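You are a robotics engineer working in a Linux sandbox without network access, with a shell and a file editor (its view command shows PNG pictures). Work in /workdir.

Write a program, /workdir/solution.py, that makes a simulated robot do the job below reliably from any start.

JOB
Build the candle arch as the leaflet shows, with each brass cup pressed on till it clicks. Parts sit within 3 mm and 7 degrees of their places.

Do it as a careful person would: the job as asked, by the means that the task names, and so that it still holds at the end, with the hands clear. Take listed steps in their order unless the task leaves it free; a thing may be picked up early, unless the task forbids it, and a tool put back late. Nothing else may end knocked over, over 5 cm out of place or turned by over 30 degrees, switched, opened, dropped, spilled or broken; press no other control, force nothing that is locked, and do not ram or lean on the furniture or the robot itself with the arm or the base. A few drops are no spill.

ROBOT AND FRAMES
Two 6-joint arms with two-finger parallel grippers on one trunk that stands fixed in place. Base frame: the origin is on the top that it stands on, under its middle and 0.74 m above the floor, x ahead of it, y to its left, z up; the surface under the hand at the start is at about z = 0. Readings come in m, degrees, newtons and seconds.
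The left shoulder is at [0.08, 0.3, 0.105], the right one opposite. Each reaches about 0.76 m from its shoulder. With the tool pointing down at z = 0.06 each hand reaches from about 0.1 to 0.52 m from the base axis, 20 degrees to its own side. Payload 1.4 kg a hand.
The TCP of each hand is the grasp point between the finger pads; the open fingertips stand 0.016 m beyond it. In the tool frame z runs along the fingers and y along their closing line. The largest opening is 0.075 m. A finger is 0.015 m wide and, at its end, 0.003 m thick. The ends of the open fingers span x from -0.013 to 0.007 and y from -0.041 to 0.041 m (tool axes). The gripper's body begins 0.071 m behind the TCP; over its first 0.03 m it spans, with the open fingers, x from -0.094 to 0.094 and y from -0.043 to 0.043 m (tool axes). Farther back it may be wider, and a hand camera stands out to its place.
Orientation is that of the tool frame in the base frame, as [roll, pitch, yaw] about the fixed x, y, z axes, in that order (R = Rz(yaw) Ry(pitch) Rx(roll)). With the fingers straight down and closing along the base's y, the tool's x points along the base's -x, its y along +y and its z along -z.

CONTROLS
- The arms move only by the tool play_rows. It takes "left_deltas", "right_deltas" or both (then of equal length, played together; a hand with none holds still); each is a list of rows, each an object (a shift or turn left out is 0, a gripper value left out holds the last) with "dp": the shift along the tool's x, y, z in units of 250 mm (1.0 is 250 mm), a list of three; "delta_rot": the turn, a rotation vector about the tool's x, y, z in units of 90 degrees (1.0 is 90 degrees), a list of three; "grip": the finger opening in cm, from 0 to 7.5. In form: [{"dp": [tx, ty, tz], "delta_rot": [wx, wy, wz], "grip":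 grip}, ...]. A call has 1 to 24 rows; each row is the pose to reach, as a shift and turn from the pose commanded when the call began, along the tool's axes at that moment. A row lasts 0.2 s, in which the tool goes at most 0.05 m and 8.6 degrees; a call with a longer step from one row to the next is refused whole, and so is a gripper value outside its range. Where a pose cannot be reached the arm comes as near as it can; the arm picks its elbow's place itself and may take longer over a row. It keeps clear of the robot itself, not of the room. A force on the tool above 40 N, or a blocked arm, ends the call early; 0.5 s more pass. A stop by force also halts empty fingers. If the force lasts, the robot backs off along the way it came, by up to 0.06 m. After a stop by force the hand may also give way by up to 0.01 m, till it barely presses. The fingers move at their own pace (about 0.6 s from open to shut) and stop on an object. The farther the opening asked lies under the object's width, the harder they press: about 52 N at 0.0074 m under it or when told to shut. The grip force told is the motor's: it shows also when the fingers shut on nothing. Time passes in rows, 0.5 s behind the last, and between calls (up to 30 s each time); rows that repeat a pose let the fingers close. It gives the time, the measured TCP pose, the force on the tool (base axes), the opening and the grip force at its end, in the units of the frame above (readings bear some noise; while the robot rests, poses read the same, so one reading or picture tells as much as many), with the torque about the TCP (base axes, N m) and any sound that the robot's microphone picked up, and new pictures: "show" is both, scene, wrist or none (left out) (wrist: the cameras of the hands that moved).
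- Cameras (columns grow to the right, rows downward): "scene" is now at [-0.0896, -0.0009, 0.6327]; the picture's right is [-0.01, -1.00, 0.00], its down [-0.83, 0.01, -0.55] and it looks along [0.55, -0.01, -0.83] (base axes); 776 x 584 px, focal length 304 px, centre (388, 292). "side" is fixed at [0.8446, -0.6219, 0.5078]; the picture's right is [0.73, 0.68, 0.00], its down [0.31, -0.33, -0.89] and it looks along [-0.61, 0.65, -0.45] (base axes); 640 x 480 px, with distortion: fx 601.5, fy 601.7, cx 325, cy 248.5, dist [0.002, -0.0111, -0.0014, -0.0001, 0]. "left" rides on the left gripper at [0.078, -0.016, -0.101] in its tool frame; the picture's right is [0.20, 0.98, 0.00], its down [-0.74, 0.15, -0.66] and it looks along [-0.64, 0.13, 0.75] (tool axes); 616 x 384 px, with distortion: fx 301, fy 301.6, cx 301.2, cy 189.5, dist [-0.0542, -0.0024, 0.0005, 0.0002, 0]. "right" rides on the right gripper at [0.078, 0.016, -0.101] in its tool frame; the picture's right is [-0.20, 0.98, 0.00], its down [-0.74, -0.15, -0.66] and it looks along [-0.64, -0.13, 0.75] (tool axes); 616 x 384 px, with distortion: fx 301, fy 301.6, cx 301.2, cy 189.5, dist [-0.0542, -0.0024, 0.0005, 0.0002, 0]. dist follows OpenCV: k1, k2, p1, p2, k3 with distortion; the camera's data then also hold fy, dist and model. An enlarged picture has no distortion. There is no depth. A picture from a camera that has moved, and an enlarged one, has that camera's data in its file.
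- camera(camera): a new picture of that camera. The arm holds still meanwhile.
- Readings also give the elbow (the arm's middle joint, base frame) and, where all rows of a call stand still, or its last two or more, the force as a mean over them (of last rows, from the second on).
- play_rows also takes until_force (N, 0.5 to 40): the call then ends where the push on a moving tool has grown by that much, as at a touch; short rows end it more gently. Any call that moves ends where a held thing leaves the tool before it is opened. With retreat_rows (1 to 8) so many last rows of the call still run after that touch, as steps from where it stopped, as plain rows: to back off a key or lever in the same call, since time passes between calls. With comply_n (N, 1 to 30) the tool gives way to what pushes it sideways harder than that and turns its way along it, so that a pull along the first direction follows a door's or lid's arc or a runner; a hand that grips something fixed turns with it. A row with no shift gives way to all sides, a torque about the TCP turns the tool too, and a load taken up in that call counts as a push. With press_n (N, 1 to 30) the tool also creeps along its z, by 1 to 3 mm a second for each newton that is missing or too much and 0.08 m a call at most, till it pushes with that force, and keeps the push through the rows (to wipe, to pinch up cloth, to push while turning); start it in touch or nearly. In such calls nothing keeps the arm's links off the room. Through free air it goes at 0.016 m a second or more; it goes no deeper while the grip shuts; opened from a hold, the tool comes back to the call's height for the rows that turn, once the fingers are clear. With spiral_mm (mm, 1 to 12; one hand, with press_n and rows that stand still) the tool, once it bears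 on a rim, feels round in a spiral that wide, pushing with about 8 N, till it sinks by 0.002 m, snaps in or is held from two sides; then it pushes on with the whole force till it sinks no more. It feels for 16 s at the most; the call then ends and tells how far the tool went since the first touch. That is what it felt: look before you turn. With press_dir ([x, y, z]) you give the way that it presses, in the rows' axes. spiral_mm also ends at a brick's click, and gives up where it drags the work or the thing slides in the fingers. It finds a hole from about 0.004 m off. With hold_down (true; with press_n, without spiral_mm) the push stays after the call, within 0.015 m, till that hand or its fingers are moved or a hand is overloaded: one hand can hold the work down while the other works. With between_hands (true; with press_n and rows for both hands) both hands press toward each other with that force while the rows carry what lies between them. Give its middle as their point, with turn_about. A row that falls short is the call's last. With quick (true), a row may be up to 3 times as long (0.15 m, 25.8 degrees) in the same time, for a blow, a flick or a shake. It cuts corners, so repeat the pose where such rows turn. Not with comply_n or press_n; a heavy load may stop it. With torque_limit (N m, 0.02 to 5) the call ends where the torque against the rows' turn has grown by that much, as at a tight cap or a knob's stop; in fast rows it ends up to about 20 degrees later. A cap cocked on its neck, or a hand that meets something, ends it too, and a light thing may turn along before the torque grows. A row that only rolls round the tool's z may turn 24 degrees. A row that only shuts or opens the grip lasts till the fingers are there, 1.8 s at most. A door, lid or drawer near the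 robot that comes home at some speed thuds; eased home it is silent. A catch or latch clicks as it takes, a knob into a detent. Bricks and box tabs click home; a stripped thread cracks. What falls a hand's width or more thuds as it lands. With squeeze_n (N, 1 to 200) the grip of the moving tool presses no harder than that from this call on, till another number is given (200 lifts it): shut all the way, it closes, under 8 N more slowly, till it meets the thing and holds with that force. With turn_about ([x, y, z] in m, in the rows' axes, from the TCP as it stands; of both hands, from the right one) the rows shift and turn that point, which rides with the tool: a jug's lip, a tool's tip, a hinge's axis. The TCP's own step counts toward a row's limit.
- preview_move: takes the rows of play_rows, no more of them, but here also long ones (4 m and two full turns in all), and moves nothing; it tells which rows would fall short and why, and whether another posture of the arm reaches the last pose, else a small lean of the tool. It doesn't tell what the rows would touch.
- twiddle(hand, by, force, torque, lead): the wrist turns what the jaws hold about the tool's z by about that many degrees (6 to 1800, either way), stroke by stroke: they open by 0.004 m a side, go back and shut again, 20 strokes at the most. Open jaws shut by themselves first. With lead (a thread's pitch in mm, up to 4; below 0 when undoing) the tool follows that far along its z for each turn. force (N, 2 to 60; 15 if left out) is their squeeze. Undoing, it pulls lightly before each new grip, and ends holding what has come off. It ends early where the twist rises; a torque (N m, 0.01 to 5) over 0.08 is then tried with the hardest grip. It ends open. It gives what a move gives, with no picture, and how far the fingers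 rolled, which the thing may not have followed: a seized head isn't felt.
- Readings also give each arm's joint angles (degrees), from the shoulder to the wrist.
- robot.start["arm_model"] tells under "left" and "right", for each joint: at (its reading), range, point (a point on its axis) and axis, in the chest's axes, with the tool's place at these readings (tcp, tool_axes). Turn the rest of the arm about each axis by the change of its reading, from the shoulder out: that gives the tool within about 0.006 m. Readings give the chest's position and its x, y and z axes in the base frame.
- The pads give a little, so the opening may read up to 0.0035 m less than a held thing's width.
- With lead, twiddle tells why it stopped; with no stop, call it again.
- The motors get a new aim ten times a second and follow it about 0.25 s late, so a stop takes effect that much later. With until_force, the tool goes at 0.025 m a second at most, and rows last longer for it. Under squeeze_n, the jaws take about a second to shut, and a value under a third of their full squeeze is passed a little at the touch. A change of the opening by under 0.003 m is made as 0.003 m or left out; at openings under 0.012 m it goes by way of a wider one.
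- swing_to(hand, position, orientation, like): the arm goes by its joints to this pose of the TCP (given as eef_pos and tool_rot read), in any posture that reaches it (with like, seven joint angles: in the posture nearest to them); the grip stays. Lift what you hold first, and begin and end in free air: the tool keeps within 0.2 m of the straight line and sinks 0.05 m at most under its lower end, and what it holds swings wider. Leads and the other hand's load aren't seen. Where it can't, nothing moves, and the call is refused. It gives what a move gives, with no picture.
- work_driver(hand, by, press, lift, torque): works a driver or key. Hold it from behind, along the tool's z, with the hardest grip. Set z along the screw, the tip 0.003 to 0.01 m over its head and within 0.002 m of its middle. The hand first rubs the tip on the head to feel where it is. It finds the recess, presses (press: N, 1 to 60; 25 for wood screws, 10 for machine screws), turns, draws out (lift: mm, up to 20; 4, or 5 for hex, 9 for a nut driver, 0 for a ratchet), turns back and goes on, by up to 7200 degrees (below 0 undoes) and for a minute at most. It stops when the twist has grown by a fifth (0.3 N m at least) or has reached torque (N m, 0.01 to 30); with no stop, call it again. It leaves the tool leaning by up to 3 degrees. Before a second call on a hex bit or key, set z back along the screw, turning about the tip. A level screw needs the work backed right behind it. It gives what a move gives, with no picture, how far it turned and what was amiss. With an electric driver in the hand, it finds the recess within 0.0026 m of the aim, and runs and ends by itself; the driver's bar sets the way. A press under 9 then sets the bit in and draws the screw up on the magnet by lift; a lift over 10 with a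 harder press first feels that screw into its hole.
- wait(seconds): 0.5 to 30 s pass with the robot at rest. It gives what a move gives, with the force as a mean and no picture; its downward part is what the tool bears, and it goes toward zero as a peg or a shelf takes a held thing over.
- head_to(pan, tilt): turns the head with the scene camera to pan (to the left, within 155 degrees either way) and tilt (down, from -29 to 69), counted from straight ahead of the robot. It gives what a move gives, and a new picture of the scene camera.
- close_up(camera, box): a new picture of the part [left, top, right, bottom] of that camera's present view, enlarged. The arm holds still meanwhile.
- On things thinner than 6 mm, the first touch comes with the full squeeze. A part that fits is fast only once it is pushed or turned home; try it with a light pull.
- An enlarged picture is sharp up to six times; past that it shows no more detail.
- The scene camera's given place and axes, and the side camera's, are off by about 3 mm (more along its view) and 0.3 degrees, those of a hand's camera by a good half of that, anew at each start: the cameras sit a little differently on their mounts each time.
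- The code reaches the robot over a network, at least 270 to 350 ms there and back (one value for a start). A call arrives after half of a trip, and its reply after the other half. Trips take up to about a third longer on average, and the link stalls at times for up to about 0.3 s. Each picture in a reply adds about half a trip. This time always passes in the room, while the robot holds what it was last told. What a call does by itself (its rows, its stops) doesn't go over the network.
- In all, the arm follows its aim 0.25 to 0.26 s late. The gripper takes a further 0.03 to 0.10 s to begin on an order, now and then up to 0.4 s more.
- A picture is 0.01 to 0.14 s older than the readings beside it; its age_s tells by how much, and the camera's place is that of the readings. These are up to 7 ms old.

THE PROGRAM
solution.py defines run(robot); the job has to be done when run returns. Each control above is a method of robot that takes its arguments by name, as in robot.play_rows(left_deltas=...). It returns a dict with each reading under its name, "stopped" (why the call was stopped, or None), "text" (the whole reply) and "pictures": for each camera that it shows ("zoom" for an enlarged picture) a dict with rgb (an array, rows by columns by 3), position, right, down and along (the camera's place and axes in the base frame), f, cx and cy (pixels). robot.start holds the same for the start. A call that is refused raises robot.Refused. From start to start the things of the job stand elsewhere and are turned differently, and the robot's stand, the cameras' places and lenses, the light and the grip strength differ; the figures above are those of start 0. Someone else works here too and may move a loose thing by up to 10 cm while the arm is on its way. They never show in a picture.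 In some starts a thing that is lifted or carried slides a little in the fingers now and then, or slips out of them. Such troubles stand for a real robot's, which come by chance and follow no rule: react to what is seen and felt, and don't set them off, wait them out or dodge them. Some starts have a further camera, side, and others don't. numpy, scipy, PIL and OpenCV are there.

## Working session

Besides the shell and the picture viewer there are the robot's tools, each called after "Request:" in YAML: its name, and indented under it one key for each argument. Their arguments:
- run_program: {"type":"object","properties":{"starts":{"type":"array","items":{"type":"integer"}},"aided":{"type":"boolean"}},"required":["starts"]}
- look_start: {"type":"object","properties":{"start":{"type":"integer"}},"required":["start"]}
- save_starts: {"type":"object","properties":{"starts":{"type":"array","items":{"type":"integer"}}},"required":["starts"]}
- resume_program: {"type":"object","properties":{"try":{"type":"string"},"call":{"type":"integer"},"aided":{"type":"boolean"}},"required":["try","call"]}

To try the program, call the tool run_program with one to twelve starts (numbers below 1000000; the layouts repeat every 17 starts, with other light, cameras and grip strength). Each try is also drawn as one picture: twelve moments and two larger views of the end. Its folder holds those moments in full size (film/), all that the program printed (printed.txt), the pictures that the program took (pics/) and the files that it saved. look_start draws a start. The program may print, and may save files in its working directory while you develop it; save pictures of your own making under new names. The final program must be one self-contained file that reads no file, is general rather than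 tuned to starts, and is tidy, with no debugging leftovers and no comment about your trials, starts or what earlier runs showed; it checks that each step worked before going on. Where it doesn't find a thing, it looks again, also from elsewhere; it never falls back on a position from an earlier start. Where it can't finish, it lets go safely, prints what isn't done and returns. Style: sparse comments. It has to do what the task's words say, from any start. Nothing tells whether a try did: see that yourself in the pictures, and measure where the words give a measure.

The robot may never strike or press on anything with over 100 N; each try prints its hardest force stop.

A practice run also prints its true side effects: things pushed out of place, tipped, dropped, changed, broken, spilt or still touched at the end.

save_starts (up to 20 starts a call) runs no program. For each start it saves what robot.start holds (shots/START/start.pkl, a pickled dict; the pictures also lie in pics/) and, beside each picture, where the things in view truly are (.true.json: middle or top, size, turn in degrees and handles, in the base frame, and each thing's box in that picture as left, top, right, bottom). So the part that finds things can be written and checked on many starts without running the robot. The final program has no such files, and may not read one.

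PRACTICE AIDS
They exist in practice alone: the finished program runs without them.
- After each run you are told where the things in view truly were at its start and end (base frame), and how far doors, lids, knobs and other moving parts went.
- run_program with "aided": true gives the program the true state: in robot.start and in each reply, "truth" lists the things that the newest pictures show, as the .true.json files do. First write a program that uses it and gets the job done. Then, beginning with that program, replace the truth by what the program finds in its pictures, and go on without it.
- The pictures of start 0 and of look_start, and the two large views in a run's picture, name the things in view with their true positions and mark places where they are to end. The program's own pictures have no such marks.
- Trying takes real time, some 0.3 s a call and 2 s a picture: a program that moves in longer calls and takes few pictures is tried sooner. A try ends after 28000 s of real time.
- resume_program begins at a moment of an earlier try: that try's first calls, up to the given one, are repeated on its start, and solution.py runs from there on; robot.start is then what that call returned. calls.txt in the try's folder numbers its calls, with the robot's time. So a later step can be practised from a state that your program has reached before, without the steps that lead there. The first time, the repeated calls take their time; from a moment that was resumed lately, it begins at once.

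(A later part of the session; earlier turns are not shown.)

Request:
run_program:
  starts: [216,206,207,211,217,218]

```text
start 216: the program ran to its end; ended at 955 s after 561 calls; force stops 0; side effects: none; picture: runs/033_start216/film.png
truly, at the start (base frame, m): candle arch foot middle [0.329, 0.109, 0.014], turned 122.0 degrees; short column middle [0.453, 0.544, 0.027], turned 67.0 degrees; medium column middle [0.394, 0.519, 0.047], turned 25.0 degrees; tall column middle [0.34, 0.445, 0.06], turned -90.0 degrees; medium column middle [0.332, 0.385, 0.047], turned 89.0 degrees; short column middle [0.338, 0.331, 0.035], turned 22.0 degrees; wooden heart middle [0.272, 0.525, 0.034], turned -90.0 degrees; wooden star middle [0.272, 0.445, 0.039], turned -90.0 degrees; wooden heart middle [0.272, 0.365, 0.034], turned -90.0 degrees; arch candle middle [0.41, -0.089, 0.052], turned -90.0 degrees; arch candle middle [0.41, -0.137, 0.052], turned -90.0 degrees; arch candle middle [0.41, -0.185, 0.052], turned -90.0 degrees; arch candle middle [0.41, -0.233, 0.052], turned -90.0 degrees; arch candle middle [0.41, -0.281, 0.052], turned -90.0 degrees; brass candle cup middle [0.353, -0.095, 0.022], turned 43.0 degrees; brass candle cup middle [0.243, -0.21, 0.022], turned -179.0 degrees
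truly, at the end (base frame, m): candle arch foot middle [0.329, 0.109, 0.014], turned 122.0 degrees; short column middle [0.25, 0.202, 0.039], turned 5.0 degrees; medium column middle [0.283, 0.151, 0.051], turned -7.0 degrees; tall column middle [0.315, 0.101, 0.064], turned -138.0 degrees; medium column middle [0.347, 0.05, 0.051], turned 57.0 degrees; short column middle [0.379, -0.001, 0.039], turned -16.0 degrees; wooden heart middle [0.4, 0.048, 0.04], turned 122.0 degrees; wooden star middle [0.352, 0.124, 0.045], turned 122.0 degrees; wooden heart middle [0.304, 0.2, 0.04], turned 122.0 degrees; arch candle middle [0.283, 0.152, 0.138], turned -56.0 degrees; arch candle middle [0.347, 0.05, 0.138], turned -68.0 degrees; arch candle middle [0.25, 0.202, 0.113], turned -26.0 degrees; arch candle middle [0.379, -0.001, 0.113], turned -67.0 degrees; arch candle middle [0.315, 0.101, 0.163], turned 22.0 degrees; brass candle cup middle [0.379, -0.001, 0.072], turned 55.0 degrees; brass candle cup middle [0.347, 0.05, 0.097], turned -137.0 degrees
The candle arch is built.

start 206: the program ran to its end; ended at 1073 s after 606 calls; force stops 0; side effects: none; picture: runs/033_start206/film.png
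truly, at the start (base frame, m): candle arch foot middle [0.287, -0.16, 0.014], turned -38.0 degrees; short column middle [0.485, 0.252, 0.011], turned -91.0 degrees; medium column middle [0.384, 0.075, 0.047], turned 159.0 degrees; tall column middle [0.34, 0.145, 0.06], turned -90.0 degrees; medium column middle [0.418, 0.138, 0.047], turned 20.0 degrees; short column middle [0.34, 0.06, 0.035], turned -90.0 degrees; wooden heart middle [0.272, 0.225, 0.034], turned -90.0 degrees; wooden star middle [0.272, 0.145, 0.039], turned -90.0 degrees; wooden heart middle [0.272, 0.065, 0.034], turned -90.0 degrees; arch candle middle [0.41, -0.389, 0.052], turned -90.0 degrees; arch candle middle [0.41, -0.437, 0.052], turned -90.0 degrees; arch candle middle [0.41, -0.485, 0.052], turned -90.0 degrees; arch candle middle [0.41, -0.533, 0.052], turned -90.0 degrees; arch candle middle [0.41, -0.581, 0.052], turned -90.0 degrees; brass candle cup middle [0.268, -0.403, 0.022], turned -90.0 degrees; brass candle cup middle [0.11, -0.454, 0.014], turned 88.0 degrees
truly, at the end (base frame, m): candle arch foot middle [0.287, -0.16, 0.014], turned -38.0 degrees; short column middle [0.393, -0.22, 0.039], turned -156.0 degrees; medium column middle [0.345, -0.184, 0.051], turned 128.0 degrees; tall column middle [0.297, -0.147, 0.064], turned -128.0 degrees; medium column middle [0.25, -0.11, 0.051], turned -32.0 degrees; short column middle [0.202, -0.074, 0.039], turned -14.0 degrees; wooden heart middle [0.342, -0.236, 0.04], turned 142.0 degrees; wooden star middle [0.271, -0.182, 0.045], turned -38.0 degrees; wooden heart middle [0.199, -0.127, 0.04], turned 142.0 degrees; arch candle middle [0.203, -0.074, 0.113], turned -57.0 degrees; arch candle middle [0.393, -0.22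, 0.113], turned -68.0 degrees; arch candle middle [0.25, -0.111, 0.138], turned 3.0 degrees; arch candle middle [0.346, -0.183, 0.138], turned -67.0 degrees; arch candle middle [0.297, -0.147, 0.163], turned -38.0 degrees; brass candle cup middle [0.202, -0.074, 0.072], turned -66.0 degrees; brass candle cup middle [0.297, -0.147, 0.122], turned 144.0 degrees
The candle arch is built.

start 207: the program ran to its end; ended at 1117 s after 618 calls; force stops 0; side effects: none; picture: runs/033_start207/film.png
truly, at the start (base frame, m): candle arch foot middle [0.293, 0.02, 0.014], turned 178.0 degrees; short column middle [0.387, 0.346, 0.035], turned -168.0 degrees; medium column middle [0.423, 0.445, 0.047], turned -69.0 degrees; tall column middle [0.34, 0.345, 0.06], turned -90.0 degrees; medium column middle [0.246, 0.215, 0.039], turned -106.0 degrees; short column middle [0.313, 0.447, 0.035], turned 31.0 degrees; wooden heart middle [0.272, 0.425, 0.034], turned -90.0 degrees; wooden star middle [0.272, 0.345, 0.039], turned -90.0 degrees; wooden heart middle [0.272, 0.265, 0.034], turned -90.0 degrees; arch candle middle [0.41, -0.189, 0.052], turned -90.0 degrees; arch candle middle [0.41, -0.237, 0.052], turned -90.0 degrees; arch candle middle [0.41, -0.285, 0.052], turned -90.0 degrees; arch candle middle [0.41, -0.333, 0.052], turned -90.0 degrees; arch candle middle [0.41, -0.381, 0.052], turned -90.0 degrees; brass candle cup middle [0.236, -0.191, 0.022], turned -54.0 degrees; brass candle cup middle [0.214, -0.357, 0.014], turned 114.0 degrees
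truly, at the end (base frame, m): candle arch foot middle [0.293, 0.02, 0.014], turned 178.0 degrees; short column middle [0.172, 0.007, 0.039], turned 164.0 degrees; medium column middle [0.233, 0.005, 0.051], turned -115.0 degrees; tall column middle [0.293, 0.003, 0.064], turned -123.0 degrees; medium column middle [0.353, 0.001, 0.051], turned -143.0 degrees; short column middle [0.413, -0.001, 0.039], turned -26.0 degrees; wooden heart middle [0.384, 0.044, 0.04], turned 178.0 degrees; wooden star middle [0.294, 0.047, 0.045], turned 178.0 degrees; wooden heart middle [0.204, 0.049, 0.04], turned 178.0 degrees; arch candle middle [0.172, 0.007, 0.113], turned -20.0 degrees; arch candle middle [0.413, -0.001, 0.113], turned -64.0 degrees; arch candle middle [0.353, 0.001, 0.138], turned -52.0 degrees; arch candle middle [0.233, 0.004, 0.138], turned 8.0 degrees; arch candle middle [0.293, 0.002, 0.163], turned 18.0 degrees; brass candle cup middle [0.353, 0.001, 0.097], turned 10.0 degrees; brass candle cup middle [0.172, 0.007, 0.072], turned 87.0 degrees
Trying again, since the heart does not sit right.
Trying again, since the heart does not sit right.
The candle arch is built.

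start 211: the program ran to its end; ended at 1036 s after 637 calls; force stops 0; side effects: none; picture: runs/033_start211/film.png
truly, at the start (base frame, m): candle arch foot middle [0.322, 0.143, 0.014], turned -90.0 degrees; short column middle [0.413, 0.509, 0.035], turned 19.0 degrees; medium column middle [0.343, 0.329, 0.047], turned 9.0 degrees; tall column middle [0.34, 0.445, 0.06], turned -90.0 degrees; medium column middle [0.287, 0.604, 0.011], turned -172.0 degrees; short column middle [0.408, 0.449, 0.035], turned -95.0 degrees; wooden heart middle [0.272, 0.525, 0.034], turned -90.0 degrees; wooden star middle [0.272, 0.445, 0.039], turned -90.0 degrees; wooden heart middle [0.272, 0.365, 0.034], turned -90.0 degrees; arch candle middle [0.41, -0.089, 0.052], turned -90.0 degrees; arch candle middle [0.41, -0.137, 0.052], turned -90.0 degrees; arch candle middle [0.41, -0.185, 0.052], turned -90.0 degrees; arch candle middle [0.41, -0.233, 0.052], turned -90.0 degrees; arch candle middle [0.41, -0.281, 0.052], turned -90.0 degrees; brass candle cup middle [0.291, -0.082, 0.022], turned -166.0 degrees; brass candle cup middle [0.268, -0.185, 0.022], turned -90.0 degrees
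truly, at the end (base frame, m): candle arch foot middle [0.322, 0.142, 0.014], turned -90.0 degrees; short column middle [0.339, 0.023, 0.039], turned -40.0 degrees; medium column middle [0.339, 0.202, 0.051], turned 6.0 degrees; tall column middle [0.339, 0.142, 0.064], turned -119.0 degrees; medium column middle [0.339, 0.082, 0.051], turned 94.0 degrees; short column middle [0.339, 0.262, 0.039], turned -130.0 degrees; wooden heart middle [0.294, 0.053, 0.04], turned 90.0 degrees; wooden star middle [0.295, 0.142, 0.045], turned -90.0 degrees; wooden heart middle [0.295, 0.232, 0.04], turned -90.0 degrees; arch candle middle [0.339, 0.262, 0.113], turned -50.0 degrees; arch candle middle [0.34, 0.202, 0.138], turned -50.0 degrees; arch candle middle [0.339, 0.082, 0.138], turned -50.0 degrees; arch candle middle [0.339, 0.023, 0.113], turned -60.0 degrees; arch candle middle [0.339, 0.142, 0.163], turned 19.0 degrees; brass candle cup middle [0.339, 0.202, 0.097], turned -147.0 degrees; brass candle cup middle [0.339, 0.082, 0.097], turned -45.0 degrees
The candle arch is built.

start 217: the program ran to its end; ended at 1045 s after 605 calls; force stops 0; side effects: none; picture: runs/033_start217/film.png
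truly, at the start (base frame, m): candle arch foot middle [0.348, -0.025, 0.014], turned -103.0 degrees; short column middle [0.39, 0.302, 0.035], turned -128.0 degrees; medium column middle [0.49, 0.444, 0.011], turned -14.0 degrees; tall column middle [0.332, 0.3, 0.06], turned -92.0 degrees; medium column middle [0.32, 0.46, 0.011], turned 177.0 degrees; short column middle [0.296, 0.164, 0.027], turned 6.0 degrees; wooden heart middle [0.267, 0.382, 0.034], turned -92.0 degrees; wooden star middle [0.264, 0.302, 0.039], turned -92.0 degrees; wooden heart middle [0.26, 0.223, 0.034], turned -92.0 degrees; arch candle middle [0.405, -0.231, 0.052], turned -87.0 degrees; arch candle middle [0.408, -0.279, 0.052], turned -87.0 degrees; arch candle middle [0.41, -0.327, 0.052], turned -87.0 degrees; arch candle middle [0.412, -0.375, 0.052], turned -87.0 degrees; arch candle middle [0.415, -0.423, 0.052], turned -87.0 degrees; brass candle cup middle [0.236, -0.23, 0.022], turned 68.0 degrees; brass candle cup middle [0.156, -0.318, 0.014], turned -33.0 degrees
truly, at the end (base frame, m): candle arch foot middle [0.348, -0.026, 0.014], turned -103.0 degrees; short column middle [0.339, -0.147, 0.039], turned -145.0 degrees; medium column middle [0.352, -0.088, 0.051], turned 172.0 degrees; tall column middle [0.365, -0.029, 0.064], turned -131.0 degrees; medium column middle [0.378, 0.029, 0.051], turned -8.0 degrees; short column middle [0.392, 0.088, 0.039], turned -11.0 degrees; wooden heart middle [0.342, 0.068, 0.04], turned -103.0 degrees; wooden star middle [0.322, -0.02, 0.045], turned 76.0 degrees; wooden heart middle [0.302, -0.108, 0.04], turned -103.0 degrees; arch candle middle [0.339, -0.147, 0.113], turned -80.0 degrees; arch candle middle [0.352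, -0.088, 0.138], turned -73.0 degrees; arch candle middle [0.378, 0.029, 0.138], turned -43.0 degrees; arch candle middle [0.391, 0.088, 0.113], turned -14.0 degrees; arch candle middle [0.365, -0.03, 0.163], turned 16.0 degrees; brass candle cup middle [0.392, 0.088, 0.072], turned 101.0 degrees; brass candle cup middle [0.352, -0.088, 0.097], turned -66.0 degrees
The candle arch is built.

start 218: the program ran to its end; ended at 1146 s after 654 calls; force stops 0; side effects: none; picture: runs/033_start218/film.png
truly, at the start (base frame, m): candle arch foot middle [0.3, 0.129, 0.014], turned -9.0 degrees; short column middle [0.368, 0.299, 0.035], turned 155.0 degrees; medium column middle [0.484, 0.438, 0.011], turned 89.0 degrees; tall column middle [0.34, 0.345, 0.06], turned -90.0 degrees; medium column middle [0.309, 0.422, 0.047], turned 11.0 degrees; short column middle [0.374, 0.232, 0.035], turned -72.0 degrees; wooden heart middle [0.272, 0.425, 0.034], turned -90.0 degrees; wooden star middle [0.272, 0.345, 0.039], turned -90.0 degrees; wooden heart middle [0.272, 0.265, 0.034], turned -90.0 degrees; arch candle middle [0.41, -0.189, 0.052], turned -90.0 degrees; arch candle middle [0.41, -0.237, 0.052], turned -90.0 degrees; arch candle middle [0.41, -0.285, 0.052], turned -90.0 degrees; arch candle middle [0.41, -0.333, 0.052], turned -90.0 degrees; arch candle middle [0.41, -0.381, 0.052], turned -90.0 degrees; brass candle cup middle [0.242, -0.181, 0.022], turned 86.0 degrees; brass candle cup middle [0.236, -0.28, 0.022], turned -66.0 degrees
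truly, at the end (base frame, m): candle arch foot middle [0.3, 0.129, 0.014], turned -9.0 degrees; short column middle [0.184, 0.165, 0.039], turned 161.0 degrees; medium column middle [0.362, 0.136, 0.051], turned 120.0 degrees; tall column middle [0.303, 0.146, 0.064], turned -109.0 degrees; medium column middle [0.244, 0.155, 0.051], turned -10.0 degrees; short column middle [0.421, 0.127, 0.039], turned -82.0 degrees; wooden heart middle [0.385, 0.088, 0.04], turned 171.0 degrees; wooden star middle [0.296, 0.102, 0.045], turned 171.0 degrees; wooden heart middle [0.207, 0.116, 0.04], turned 171.0 degrees; arch candle middle [0.362, 0.136, 0.138], turned -59.0 degrees; arch candle middle [0.244, 0.155, 0.138], turned -28.0 degrees; arch candle middle [0.421, 0.128, 0.113], turned -39.0 degrees; arch candle middle [0.184, 0.165, 0.113], turned 12.0 degrees; arch candle middle [0.303, 0.146, 0.163], turned 0.0 degrees; brass candle cup middle [0.184, 0.165, 0.072], turned 88.0 degrees; brass candle cup middle [0.421, 0.127, 0.072], turned -4.0 degrees
Trying again, since the fingers missed the cup.
The candle arch is built.
```

```bash
cd /workdir; cp solution.py dev/final_v1.py; ls runs/033_start207 runs/033_start207/film; ls runs/033_start207/pics | wc -l; cat runs/033_start207/printed.txt; head -5 runs/033_start207/calls.txt | cut -c1-300; for r in runs/033_*; do echo $r $(grep -ci "snap\|click" $r/calls.txt) $(grep -ci "thud" $r/calls.txt); done
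```

```text
runs/033_start207:
calls.txt
film
film.png
pics
printed.txt
solution.py

runs/033_start207/film:
00_0s.png
01_40s.png
02_81s.png
03_146s.png
04_205s.png
05_274s.png
06_420s.png
07_582s.png
08_757s.png
09_886s.png
10_1035s.png
11_1117s.png
392
Trying again, since the heart does not sit right.
Trying again, since the heart does not sit right.
The candle arch is built.
1 2.2 s wait
2 7.9 s play_rows
3 13.6 s play_rows
4 15.1 s head_to
5 15.8 s close_up
runs/033_start206 0 0
runs/033_start207 0 0
runs/033_start211 0 0
runs/033_start216 0 0
runs/033_start217 0 0
runs/033_start218 0 0
```

View /workdir/runs/033_start207/film.png

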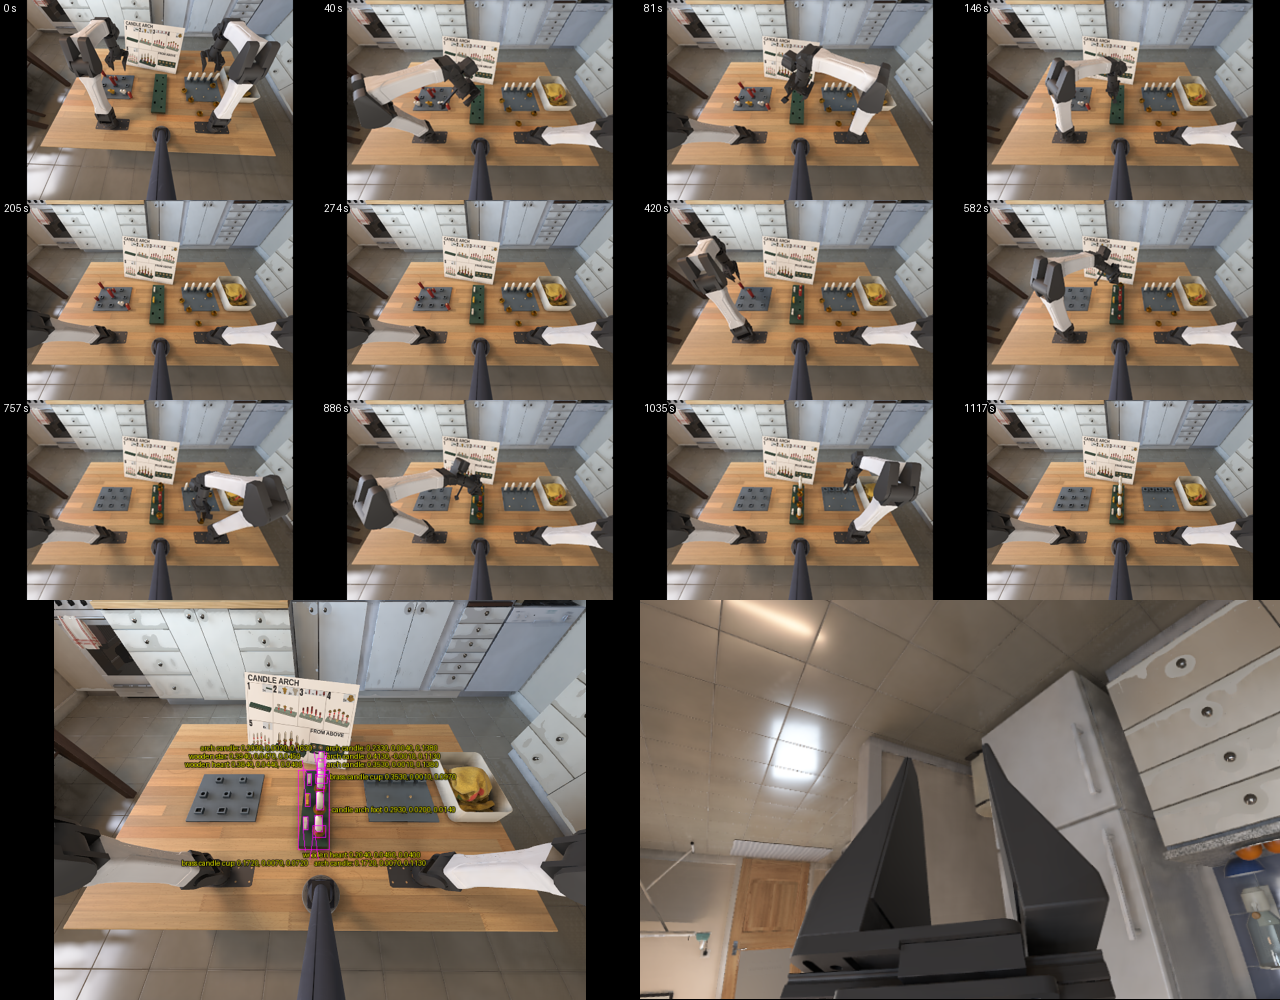

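Request:
run_program:
  starts: [208,209,212,215,219,230]

```text
start 208: the program ran to its end; ended at 987 s after 578 calls; force stops 0; side effects: none; picture: runs/034_start208/film.png
truly, at the start (base frame, m): candle arch foot middle [0.287, -0.001, 0.014], turned -172.0 degrees; short column middle [0.352, 0.317, 0.035], turned -106.0 degrees; medium column middle [0.409, 0.271, 0.047], turned 114.0 degrees; tall column middle [0.341, 0.36, 0.06], turned -93.0 degrees; medium column middle [0.337, 0.401, 0.047], turned 145.0 degrees; short column middle [0.375, 0.214, 0.027], turned -31.0 degrees; wooden heart middle [0.278, 0.444, 0.034], turned -93.0 degrees; wooden star middle [0.273, 0.364, 0.039], turned -93.0 degrees; wooden heart middle [0.268, 0.284, 0.034], turned -93.0 degrees; arch candle middle [0.41, -0.189, 0.052], turned -90.0 degrees; arch candle middle [0.41, -0.237, 0.052], turned -90.0 degrees; arch candle middle [0.41, -0.285, 0.052], turned -90.0 degrees; arch candle middle [0.41, -0.333, 0.052], turned -90.0 degrees; arch candle middle [0.41, -0.381, 0.052], turned -90.0 degrees; brass candle cup middle [0.256, -0.17, 0.022], turned 76.0 degrees; brass candle cup middle [0.243, -0.289, 0.022], turned 38.0 degrees
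truly, at the end (base frame, m): candle arch foot middle [0.287, -0.001, 0.014], turned -172.0 degrees; short column middle [0.17, -0.035, 0.039], turned -91.0 degrees; medium column middle [0.349, -0.01, 0.051], turned 91.0 degrees; tall column middle [0.29, -0.018, 0.064], turned -132.0 degrees; medium column middle [0.23, -0.026, 0.051], turned 55.0 degrees; short column middle [0.409, -0.001, 0.039], turned -55.0 degrees; wooden heart middle [0.373, 0.038, 0.04], turned -172.0 degrees; wooden star middle [0.283, 0.026, 0.045], turned -172.0 degrees; wooden heart middle [0.194, 0.013, 0.04], turned -172.0 degrees; arch candle middle [0.17, -0.034, 0.113], turned -42.0 degrees; arch candle middle [0.409, -0.001, 0.113], turned -62.0 degrees; arch candle middle [0.349, -0.009, 0.138], turned -53.0 degrees; arch candle middle [0.23, -0.026, 0.138], turned 8.0 degrees; arch candle middle [0.289, -0.018, 0.163], turned 8.0 degrees; brass candle cup middle [0.349, -0.01, 0.097], turned 55.0 degrees; brass candle cup middle [0.17, -0.035, 0.072], turned 26.0 degrees
The candle arch is built.

start 209: the program ran to its end; ended at 1284 s after 702 calls; force stops 0; side effects: none; picture: runs/034_start209/film.png
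truly, at the start (base frame, m): candle arch foot middle [0.341, 0.042, 0.014], turned -94.0 degrees; short column middle [0.395, 0.23, 0.035], turned 19.0 degrees; medium column middle [0.437, 0.433, 0.047], turned 41.0 degrees; tall column middle [0.34, 0.345, 0.06], turned -90.0 degrees; medium column middle [0.411, 0.345, 0.047], turned -170.0 degrees; short column middle [0.228, 0.47, 0.027], turned 173.0 degrees; wooden heart middle [0.272, 0.425, 0.034], turned -90.0 degrees; wooden star middle [0.272, 0.345, 0.039], turned -90.0 degrees; wooden heart middle [0.272, 0.265, 0.034], turned -90.0 degrees; arch candle middle [0.41, -0.189, 0.052], turned -90.0 degrees; arch candle middle [0.41, -0.237, 0.052], turned -90.0 degrees; arch candle middle [0.41, -0.285, 0.052], turned -90.0 degrees; arch candle middle [0.41, -0.333, 0.052], turned -90.0 degrees; arch candle middle [0.41, -0.381, 0.052], turned -90.0 degrees; brass candle cup middle [0.324, -0.168, 0.022], turned -148.0 degrees; brass candle cup middle [0.181, -0.306, 0.014], turned 130.0 degrees
truly, at the end (base frame, m): candle arch foot middle [0.341, 0.042, 0.014], turned -94.0 degrees; short column middle [0.351, -0.079, 0.039], turned -55.0 degrees; medium column middle [0.354, -0.019, 0.051], turned 1.0 degrees; tall column middle [0.358, 0.041, 0.064], turned -113.0 degrees; medium column middle [0.362, 0.101, 0.051], turned -175.0 degrees; short column middle [0.366, 0.16, 0.039], turned 99.0 degrees; wooden heart middle [0.32, 0.133, 0.04], turned 86.0 degrees; wooden star middle [0.314, 0.043, 0.045], turned 86.0 degrees; wooden heart middle [0.309, -0.047, 0.04], turned -94.0 degrees; arch candle middle [0.366, 0.16, 0.113], turned -55.0 degrees; arch candle middle [0.362, 0.101, 0.138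], turned -53.0 degrees; arch candle middle [0.351, -0.079, 0.113], turned -83.0 degrees; arch candle middle [0.355, -0.019, 0.138], turned -53.0 degrees; arch candle middle [0.358, 0.041, 0.163], turned 16.0 degrees; brass candle cup middle [0.366, 0.16, 0.072], turned -88.0 degrees; brass candle cup middle [0.362, 0.101, 0.097], turned 130.0 degrees
Trying again, since the cup did not stay where it was put.
Trying again, since the cup does not go in.
Trying again, since the cup left the fingers.
The candle arch is built.

start 212: the program ran to its end; ended at 1146 s after 635 calls; force stops 0; side effects: none; picture: runs/034_start212/film.png
truly, at the start (base frame, m): candle arch foot middle [0.295, 0.057, 0.014], turned 140.0 degrees; short column middle [0.368, 0.395, 0.035], turned -15.0 degrees; medium column middle [0.389, 0.267, 0.047], turned 50.0 degrees; tall column middle [0.34, 0.345, 0.06], turned -90.0 degrees; medium column middle [0.313, 0.414, 0.047], turned 142.0 degrees; short column middle [0.413, 0.348, 0.035], turned 7.0 degrees; wooden heart middle [0.272, 0.425, 0.034], turned -90.0 degrees; wooden star middle [0.272, 0.345, 0.039], turned -90.0 degrees; wooden heart middle [0.272, 0.265, 0.034], turned -90.0 degrees; arch candle middle [0.41, -0.189, 0.052], turned -90.0 degrees; arch candle middle [0.41, -0.237, 0.052], turned -90.0 degrees; arch candle middle [0.41, -0.285, 0.052], turned -90.0 degrees; arch candle middle [0.41, -0.333, 0.052], turned -90.0 degrees; arch candle middle [0.41, -0.381, 0.052], turned -90.0 degrees; brass candle cup middle [0.257, -0.182, 0.022], turned 144.0 degrees; brass candle cup middle [0.155, -0.297, 0.014], turned 111.0 degrees
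truly, at the end (base frame, m): candle arch foot middle [0.295, 0.057, 0.014], turned 140.0 degrees; short column middle [0.376, -0.033, 0.039], turned -59.0 degrees; medium column middle [0.238, 0.082, 0.051], turned 46.0 degrees; tall column middle [0.284, 0.044, 0.064], turned 66.0 degrees; medium column middle [0.33, 0.005, 0.051], turned 100.0 degrees; short column middle [0.192, 0.121, 0.039], turned 56.0 degrees; wooden heart middle [0.243, 0.135, 0.04], turned 140.0 degrees; wooden star middle [0.312, 0.077, 0.045], turned 140.0 degrees; wooden heart middle [0.381, 0.019, 0.04], turned 139.0 degrees; arch candle middle [0.33, 0.005, 0.138], turned -61.0 degrees; arch candle middle [0.192, 0.121, 0.113], turned -19.0 degrees; arch candle middle [0.376, -0.034, 0.113], turned -78.0 degrees; arch candle middle [0.237, 0.082, 0.138], turned 20.0 degrees; arch candle middle [0.284, 0.044, 0.163], turned 20.0 degrees; brass candle cup middle [0.192, 0.121, 0.072], turned 161.0 degrees; brass candle cup middle [0.238, 0.082, 0.097], turned 126.0 degrees
Trying again, since the tall column left the fingers.
Trying again, since the cup is not where it was.
The candle arch is built.

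start 215: the program ran to its end; ended at 897 s after 559 calls; force stops 0; side effects: none; picture: runs/034_start215/film.png
truly, at the start (base frame, m): candle arch foot middle [0.298, 0.219, 0.014], turned 134.0 degrees; short column middle [0.369, 0.605, 0.035], turned 71.0 degrees; medium column middle [0.384, 0.469, 0.047], turned -3.0 degrees; tall column middle [0.341, 0.541, 0.06], turned -96.0 degrees; medium column middle [0.391, 0.427, 0.047], turned 41.0 degrees; short column middle [0.401, 0.65, 0.035], turned 83.0 degrees; wooden heart middle [0.282, 0.628, 0.034], turned -96.0 degrees; wooden star middle [0.274, 0.548, 0.039], turned -96.0 degrees; wooden heart middle [0.265, 0.469, 0.034], turned -96.0 degrees; arch candle middle [0.4, 0.031, 0.052], turned -86.0 degrees; arch candle middle [0.403, -0.017, 0.052], turned -86.0 degrees; arch candle middle [0.407, -0.065, 0.052], turned -86.0 degrees; arch candle middle [0.411, -0.113, 0.052], turned -86.0 degrees; arch candle middle [0.415, -0.16, 0.052], turned -86.0 degrees; brass candle cup middle [0.259, 0.006, 0.022], turned -86.0 degrees; brass candle cup middle [0.091, -0.076, 0.014], turned 120.0 degrees
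truly, at the end (base frame, m): candle arch foot middle [0.298, 0.219, 0.014], turned 134.0 degrees; short column middle [0.37, 0.121, 0.039], turned -36.0 degrees; medium column middle [0.328, 0.164, 0.051], turned -81.0 degrees; tall column middle [0.286, 0.208, 0.064], turned -166.0 degrees; medium column middle [0.244, 0.25, 0.051], turned 25.0 degrees; short column middle [0.203, 0.294, 0.039], turned -124.0 degrees; wooden heart middle [0.255, 0.303, 0.04], turned 134.0 degrees; wooden star middle [0.317, 0.238, 0.045], turned 134.0 degrees; wooden heart middle [0.38, 0.174, 0.04], turned 134.0 degrees; arch candle middle [0.37, 0.121, 0.113], turned -75.0 degrees; arch candle middle [0.202, 0.294, 0.113], turned -56.0 degrees; arch candle middle [0.328, 0.164, 0.138], turned -45.0 degrees; arch candle middle [0.245, 0.25, 0.138], turned -35.0 degrees; arch candle middle [0.286, 0.208, 0.163], turned -58.0 degrees; brass candle cup middle [0.37, 0.121, 0.072], turned -92.0 degrees; brass candle cup middle [0.328, 0.164, 0.097], turned -153.0 degrees
The candle arch is built.

start 219: the program ran to its end; ended at 1022 s after 621 calls; force stops 0; side effects: none; picture: runs/034_start219/film.png
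truly, at the start (base frame, m): candle arch foot middle [0.293, -0.167, 0.014], turned -74.0 degrees; short column middle [0.456, 0.274, 0.027], turned -54.0 degrees; medium column middle [0.389, 0.092, 0.047], turned 124.0 degrees; tall column middle [0.34, 0.145, 0.06], turned -90.0 degrees; medium column middle [0.413, 0.235, 0.047], turned 130.0 degrees; short column middle [0.226, 0.262, 0.027], turned -47.0 degrees; wooden heart middle [0.272, 0.225, 0.034], turned -90.0 degrees; wooden star middle [0.272, 0.145, 0.039], turned -90.0 degrees; wooden heart middle [0.272, 0.065, 0.034], turned -90.0 degrees; arch candle middle [0.414, -0.39, 0.052], turned -90.0 degrees; arch candle middle [0.413, -0.438, 0.052], turned -90.0 degrees; arch candle middle [0.413, -0.486, 0.052], turned -90.0 degrees; arch candle middle [0.413, -0.534, 0.052], turned -90.0 degrees; arch candle middle [0.413, -0.582, 0.052], turned -90.0 degrees; brass candle cup middle [0.253, -0.395, 0.022], turned -157.0 degrees; brass candle cup middle [0.261, -0.468, 0.022], turned -60.0 degrees
truly, at the end (base frame, m): candle arch foot middle [0.293, -0.167, 0.014], turned -74.0 degrees; short column middle [0.343, -0.277, 0.039], turned -115.0 degrees; medium column middle [0.326, -0.22, 0.051], turned 88.0 degrees; tall column middle [0.309, -0.162, 0.064], turned -124.0 degrees; medium column middle [0.292, -0.104, 0.051], turned 101.0 degrees; short column middle [0.276, -0.047, 0.039], turned -18.0 degrees; wooden heart middle [0.292, -0.261, 0.04], turned 106.0 degrees; wooden star middle [0.266, -0.175, 0.045], turned -74.0 degrees; wooden heart middle [0.241, -0.088, 0.04], turned -73.0 degrees; arch candle middle [0.276, -0.047, 0.113], turned -64.0 degrees; arch candle middle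 [0.343, -0.277, 0.113], turned -74.0 degrees; arch candle middle [0.292, -0.105, 0.138], turned -63.0 degrees; arch candle middle [0.326, -0.22, 0.138], turned -74.0 degrees; arch candle middle [0.309, -0.162, 0.163], turned 7.0 degrees; brass candle cup middle [0.309, -0.162, 0.122], turned 105.0 degrees; brass candle cup middle [0.292, -0.104, 0.097], turned -6.0 degrees
Trying again, since the cup does not go in.
The candle arch is built.

start 230: the program ran to its end; ended at 1026 s after 573 calls; force stops 0; side effects: none; picture: runs/034_start230/film.png
truly, at the start (base frame, m): candle arch foot middle [0.288, 0.092, 0.014], turned -95.0 degrees; short column middle [0.347, 0.509, 0.035], turned -5.0 degrees; medium column middle [0.261, 0.482, 0.047], turned -47.0 degrees; tall column middle [0.29, 0.395, 0.06], turned -90.0 degrees; medium column middle [0.406, 0.478, 0.039], turned 100.0 degrees; short column middle [0.323, 0.282, 0.035], turned -171.0 degrees; wooden heart middle [0.222, 0.475, 0.034], turned -90.0 degrees; wooden star middle [0.222, 0.395, 0.039], turned -90.0 degrees; wooden heart middle [0.222, 0.315, 0.034], turned -90.0 degrees; arch candle middle [0.36, -0.139, 0.052], turned -90.0 degrees; arch candle middle [0.36, -0.187, 0.052], turned -90.0 degrees; arch candle middle [0.36, -0.235, 0.052], turned -90.0 degrees; arch candle middle [0.36, -0.283, 0.052], turned -90.0 degrees; arch candle middle [0.36, -0.331, 0.052], turned -90.0 degrees; brass candle cup middle [0.233, -0.103, 0.017], turned -19.0 degrees; brass candle cup middle [0.171, -0.216, 0.016], turned -96.0 degrees
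truly, at the end (base frame, m): candle arch foot middle [0.288, 0.092, 0.014], turned -95.0 degrees; short column middle [0.295, -0.029, 0.039], turned -68.0 degrees; medium column middle [0.31, 0.15, 0.051], turned -106.0 degrees; tall column middle [0.305, 0.091, 0.064], turned -124.0 degrees; medium column middle [0.3, 0.031, 0.051], turned 159.0 degrees; short column middle [0.316, 0.21, 0.039], turned -176.0 degrees; wooden heart middle [0.253, 0.005, 0.04], turned 85.0 degrees; wooden star middle [0.261, 0.095, 0.045], turned 85.0 degrees; wooden heart middle [0.269, 0.184, 0.04], turned -94.0 degrees; arch candle middle [0.316, 0.21, 0.113], turned -47.0 degrees; arch candle middle [0.311, 0.15, 0.138], turned -57.0 degrees; arch candle middle [0.305, 0.091, 0.163], turned -45.0 degrees; arch candle middle [0.3, 0.032, 0.138], turned -44.0 degrees; arch candle middle [0.295, -0.029, 0.113], turned -63.0 degrees; brass candle cup middle [0.316, 0.21, 0.072], turned 57.0 degrees; brass candle cup middle [0.31, 0.15, 0.097], turned -34.0 degrees
The candle arch is built.
```

```bash
cd /workdir
ls runs/034_start209/pics | tail -12; cat runs/034_start209/pics/$(ls runs/034_start209/pics | grep zoom.json | tail -1) | head -c 600; echo; grep -n "wait" runs/034_start209/calls.txt runs/034_start219/calls.txt runs/033_start218/calls.txt runs/033_start207/calls.txt runs/034_start212/calls.txt
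```

```text
748_right.json
748_right.png
749_zoom.json
749_zoom.png
753_scene.json
753_scene.png
754_zoom.json
754_zoom.png
755_zoom.json
755_zoom.png
756_zoom.json
756_zoom.png
{"position": [-0.0901, 0.0, 0.632], "right": [0.0003, -1.0, 0.0], "down": [-0.8394, -0.0002, -0.5436], "along": [0.5436, 0.0001, -0.8394], "f": 1019.3, "cx": -178.9, "cy": 248.6, "age_s": 0.013}
runs/034_start209/calls.txt:1:1 2.2 s wait
runs/034_start209/calls.txt:287:287 516.4 s wait
runs/034_start209/calls.txt:352:352 617.7 s wait
runs/034_start209/calls.txt:522:522 953.0 s wait
runs/034_start209/calls.txt:695:695 1265.5 s wait
runs/034_start209/calls.txt:702:702 1283.8 s wait
runs/034_start219/calls.txt:1:1 2.2 s wait
runs/034_start219/calls.txt:291:291 503.2 s wait
runs/034_start219/calls.txt:614:614 1004.1 s wait
runs/034_start219/calls.txt:621:621 1021.4 s wait
runs/033_start218/calls.txt:1:1 2.2 s wait
runs/033_start218/calls.txt:322:322 588.8 s wait
runs/033_start218/calls.txt:646:646 1125.8 s wait
runs/033_start218/calls.txt:654:654 1145.5 s wait
runs/033_start207/calls.txt:1:1 2.2 s wait
runs/033_start207/calls.txt:92:92 194.2 s wait
runs/033_start207/calls.txt:128:128 263.4 s wait
runs/033_start207/calls.txt:611:611 1100.5 s wait
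runs/033_start207/calls.txt:618:618 1117.1 s wait
runs/034_start212/calls.txt:1:1 2.2 s wait
runs/034_start212/calls.txt:224:224 401.7 s wait
runs/034_start212/calls.txt:280:280 524.9 s wait
runs/034_start212/calls.txt:628:628 1127.3 s wait
runs/034_start212/calls.txt:635:635 1145.3 s wait
```

```bash
cd /workdir; cat > dev/ends.py <<'E'
# montage of the last hand view + last head view of the arch for runs
import sys,glob,cv2,numpy as np,json
out=[]
for r in sys.argv[1:]:
    zs=sorted(glob.glob(r+'/pics/*_zoom.png'),key=lambda p:int(p.split('/')[-1].split('_')[0]))
    best=None
    for p in zs[-3:]:
        im=cv2.imread(p);b,g,rr=im.astype(int).transpose(2,0,1)
        m=((g>rr+8)&(g>b+2)&(g<120)).astype(np.uint8);m=cv2.morphologyEx(m,cv2.MORPH_OPEN,np.ones((5,5)))
        if best is None or m.sum()>best[0]: best=(m.sum(),im,m)
    _,im,m=best;v,u=np.nonzero(m);cu,cv_=int((np.percentile(u,2)+np.percentile(u,98))/2),int(np.median(v))-45
    im=cv2.copyMakeBorder(im,250,250,250,250,cv2.BORDER_CONSTANT);c=im[cv_+50:cv_+450,cu+30:cu+470].copy()
    cv2.putText(c,r.split('/')[-1],(4,18),0,.55,(255,255,255),2);out.append(c)
while len(out)%4: out.append(0*out[0])
cv2.imwrite('dev/m.png',np.vstack([np.hstack(out[k:k+4]) for k in range(0,len(out),4)]))
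E
python3 dev/ends.py runs/033_* runs/034_*
```

```text
(no output)
```

View /workdir/dev/m.png

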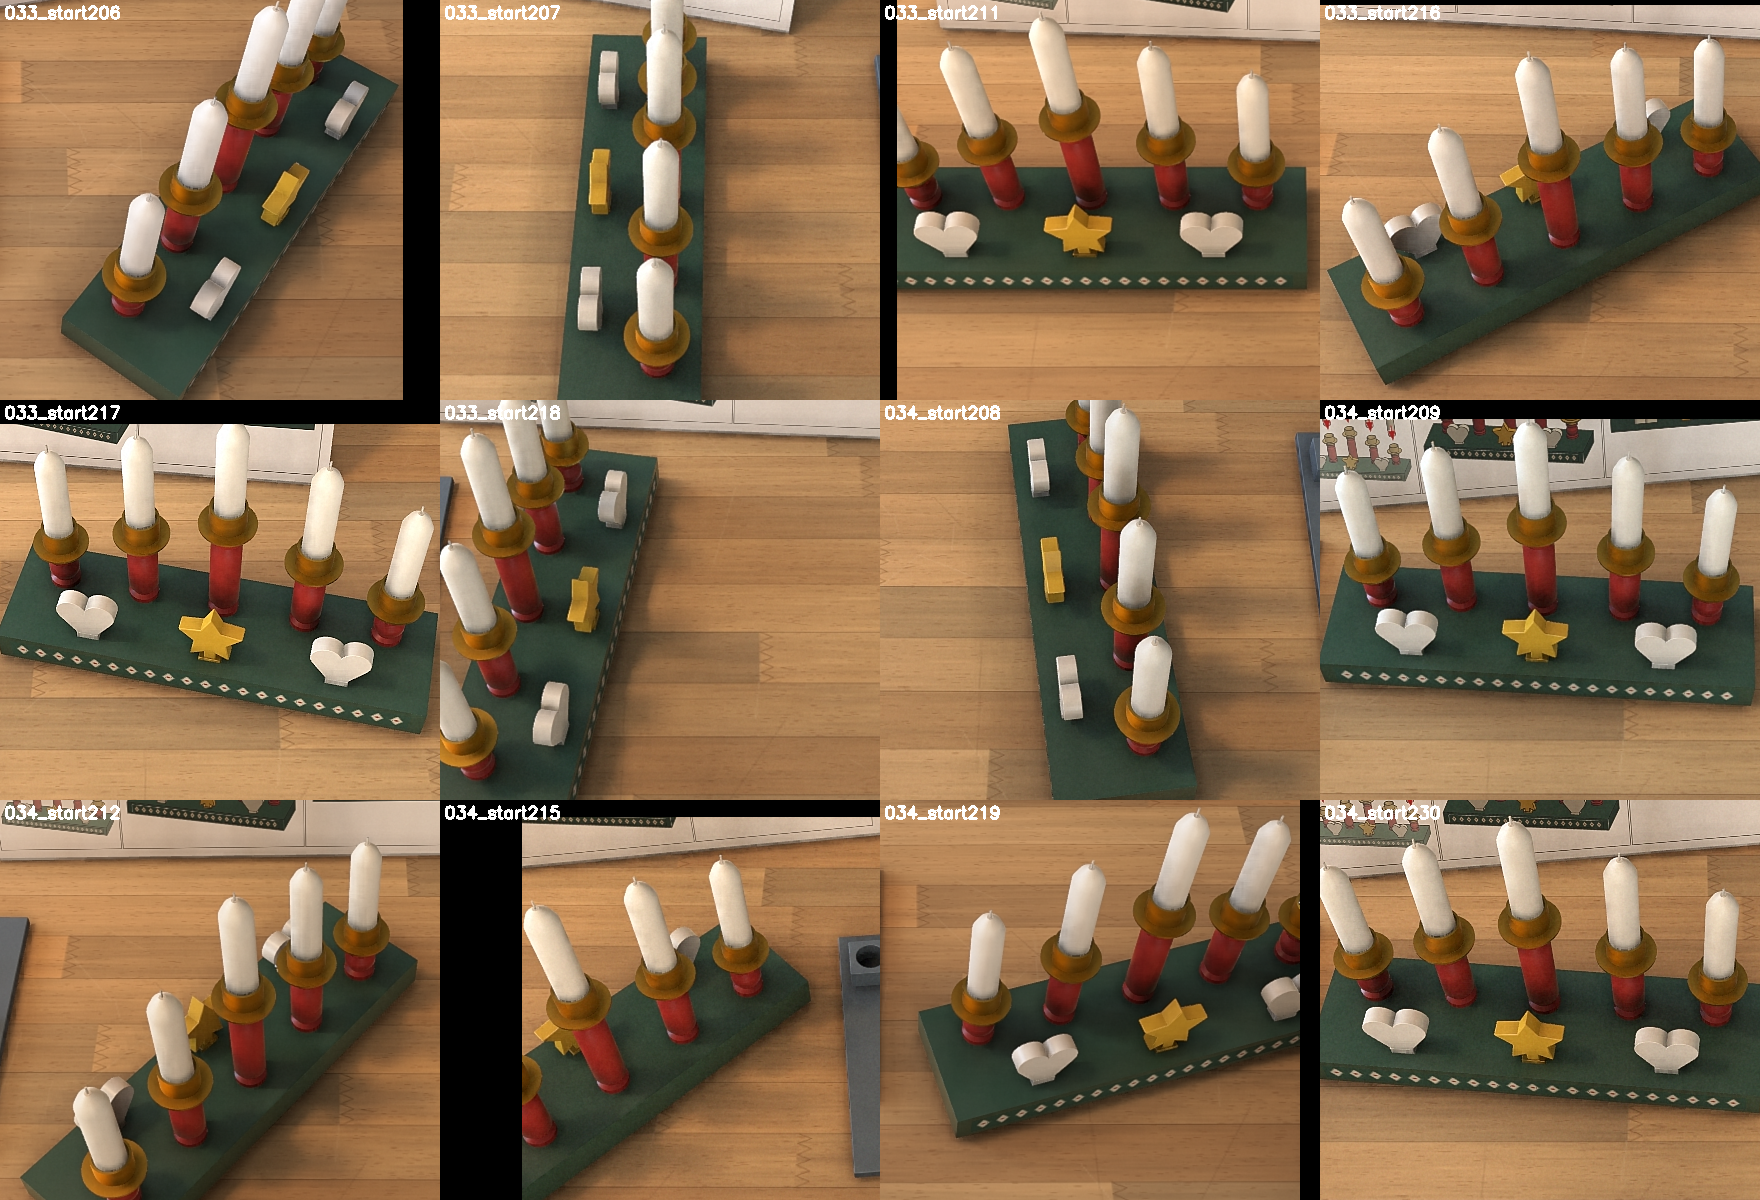

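```bash
cd /workdir; sed -n 255,356p runs/034_start209/calls.txt | awk '{printf "%s:%s:%s ",$1,$2,substr($4,1,5)}'; echo; ls runs/034_start209/pics | grep png | awk -F_ '$1>270 && $1<390' | tr '\n' ' '
```

```text
255:459.6:play_ 256:461.0:play_ 257:462.4:play_ 258:463.7:play_ 259:465.2:play_ 260:466.7:play_ 261:468.2:play_ 262:469.6:play_ 263:477.7:play_ 264:479.0:play_ 265:484.8:play_ 266:485.2:camer 267:485.8:close 268:487.4:play_ 269:489.6:play_ 270:490.7:play_ 271:492.2:play_ 272:493.8:play_ 273:498.3:play_ 274:498.7:camer 275:499.2:close 276:501.4:play_ 277:502.5:play_ 278:502.9:camer 279:503.5:close 280:505.3:play_ 281:507.6:play_ 282:509.1:play_ 283:510.6:play_ 284:512.1:play_ 285:512.5:camer 286:513.1:close 287:516.4:wait 288:518.3:play_ 289:524.1:play_ 290:525.8:play_ 291:527.2:head_ 292:527.8:close 293:528.5:close 294:529.0:close 295:540.2:play_ 296:541.8:play_ 297:542.2:camer 298:545.9:play_ 299:546.4:camer 300:554.4:play_ 301:554.8:camer 302:555.4:close 303:557.1:play_ 304:559.2:play_ 305:560.3:play_ 306:561.9:play_ 307:563.5:play_ 308:567.3:play_ 309:567.6:camer 310:568.2:close 311:570.4:play_ 312:570.8:camer 313:571.5:close 314:573.2:play_ 315:574.8:play_ 316:575.9:play_ 317:576.9:play_ 318:577.4:camer 319:578.0:close 320:579.9:play_ 321:581.0:play_ 322:582.7:play_ 323:583.8:play_ 324:584.9:play_ 325:585.2:camer 326:585.9:close 327:587.6:play_ 328:588.7:play_ 329:590.3:play_ 330:591.4:play_ 331:592.5:play_ 332:592.9:camer 333:593.5:close 334:595.3:play_ 335:597.1:play_ 336:598.1:play_ 337:599.2:play_ 338:599.6:camer 339:600.2:close 340:602.0:play_ 341:603.1:play_ 342:604.2:play_ 343:605.2:play_ 344:607.1:play_ 345:608.2:play_ 346:609.3:play_ 347:609.7:camer 348:610.4:close 349:612.2:play_ 350:614.2:play_ 351:615.3:play_ 352:617.7:wait 353:619.4:play_ 354:625.1:play_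 355:627.2:play_ 356:628.7:head_ 
273_left.png 274_zoom.png 276_left.png 277_zoom.png 284_left.png 285_zoom.png 287_left.png 288_zoom.png 304_right.png 305_zoom.png 313_right.png 314_zoom.png 317_right.png 318_zoom.png 324_right.png 325_zoom.png 331_scene.png 332_zoom.png 333_zoom.png 334_zoom.png 337_right.png 339_right.png 341_right.png 342_zoom.png 350_right.png 351_zoom.png 353_right.png 354_zoom.png 359_right.png 360_zoom.png 367_right.png 368_zoom.png 374_right.png 375_zoom.png 380_right.png 381_zoom.png 389_right.png 
```

```bash
cd /workdir; cat > dev/pm.py <<'E'
# montage of pictures: pm.py RUN n,n,n [cols]
import sys,glob,cv2,numpy as np
r=sys.argv[1];cols=int(sys.argv[3]) if len(sys.argv)>3 else 4;out=[]
for n in sys.argv[2].split(','):
    p=glob.glob(f'{r}/pics/{int(n):03d}_*.png')[0];im=cv2.imread(p)
    im=im[20:370,70:536] if im.shape[0]==384 else im
    im=cv2.resize(im,(466,350),interpolation=cv2.INTER_AREA);cv2.putText(im,p.split('/')[-1],(4,18),0,.55,(255,255,255),2);out.append(im)
while len(out)%cols: out.append(0*out[0])
cv2.imwrite('dev/m.png',np.vstack([np.hstack(out[k:k+cols]) for k in range(0,len(out),cols)]))
E
python3 dev/pm.py runs/034_start209 313,314,317,318,324,325,341,342,353,354,380,381
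```

```text
(no output)
```

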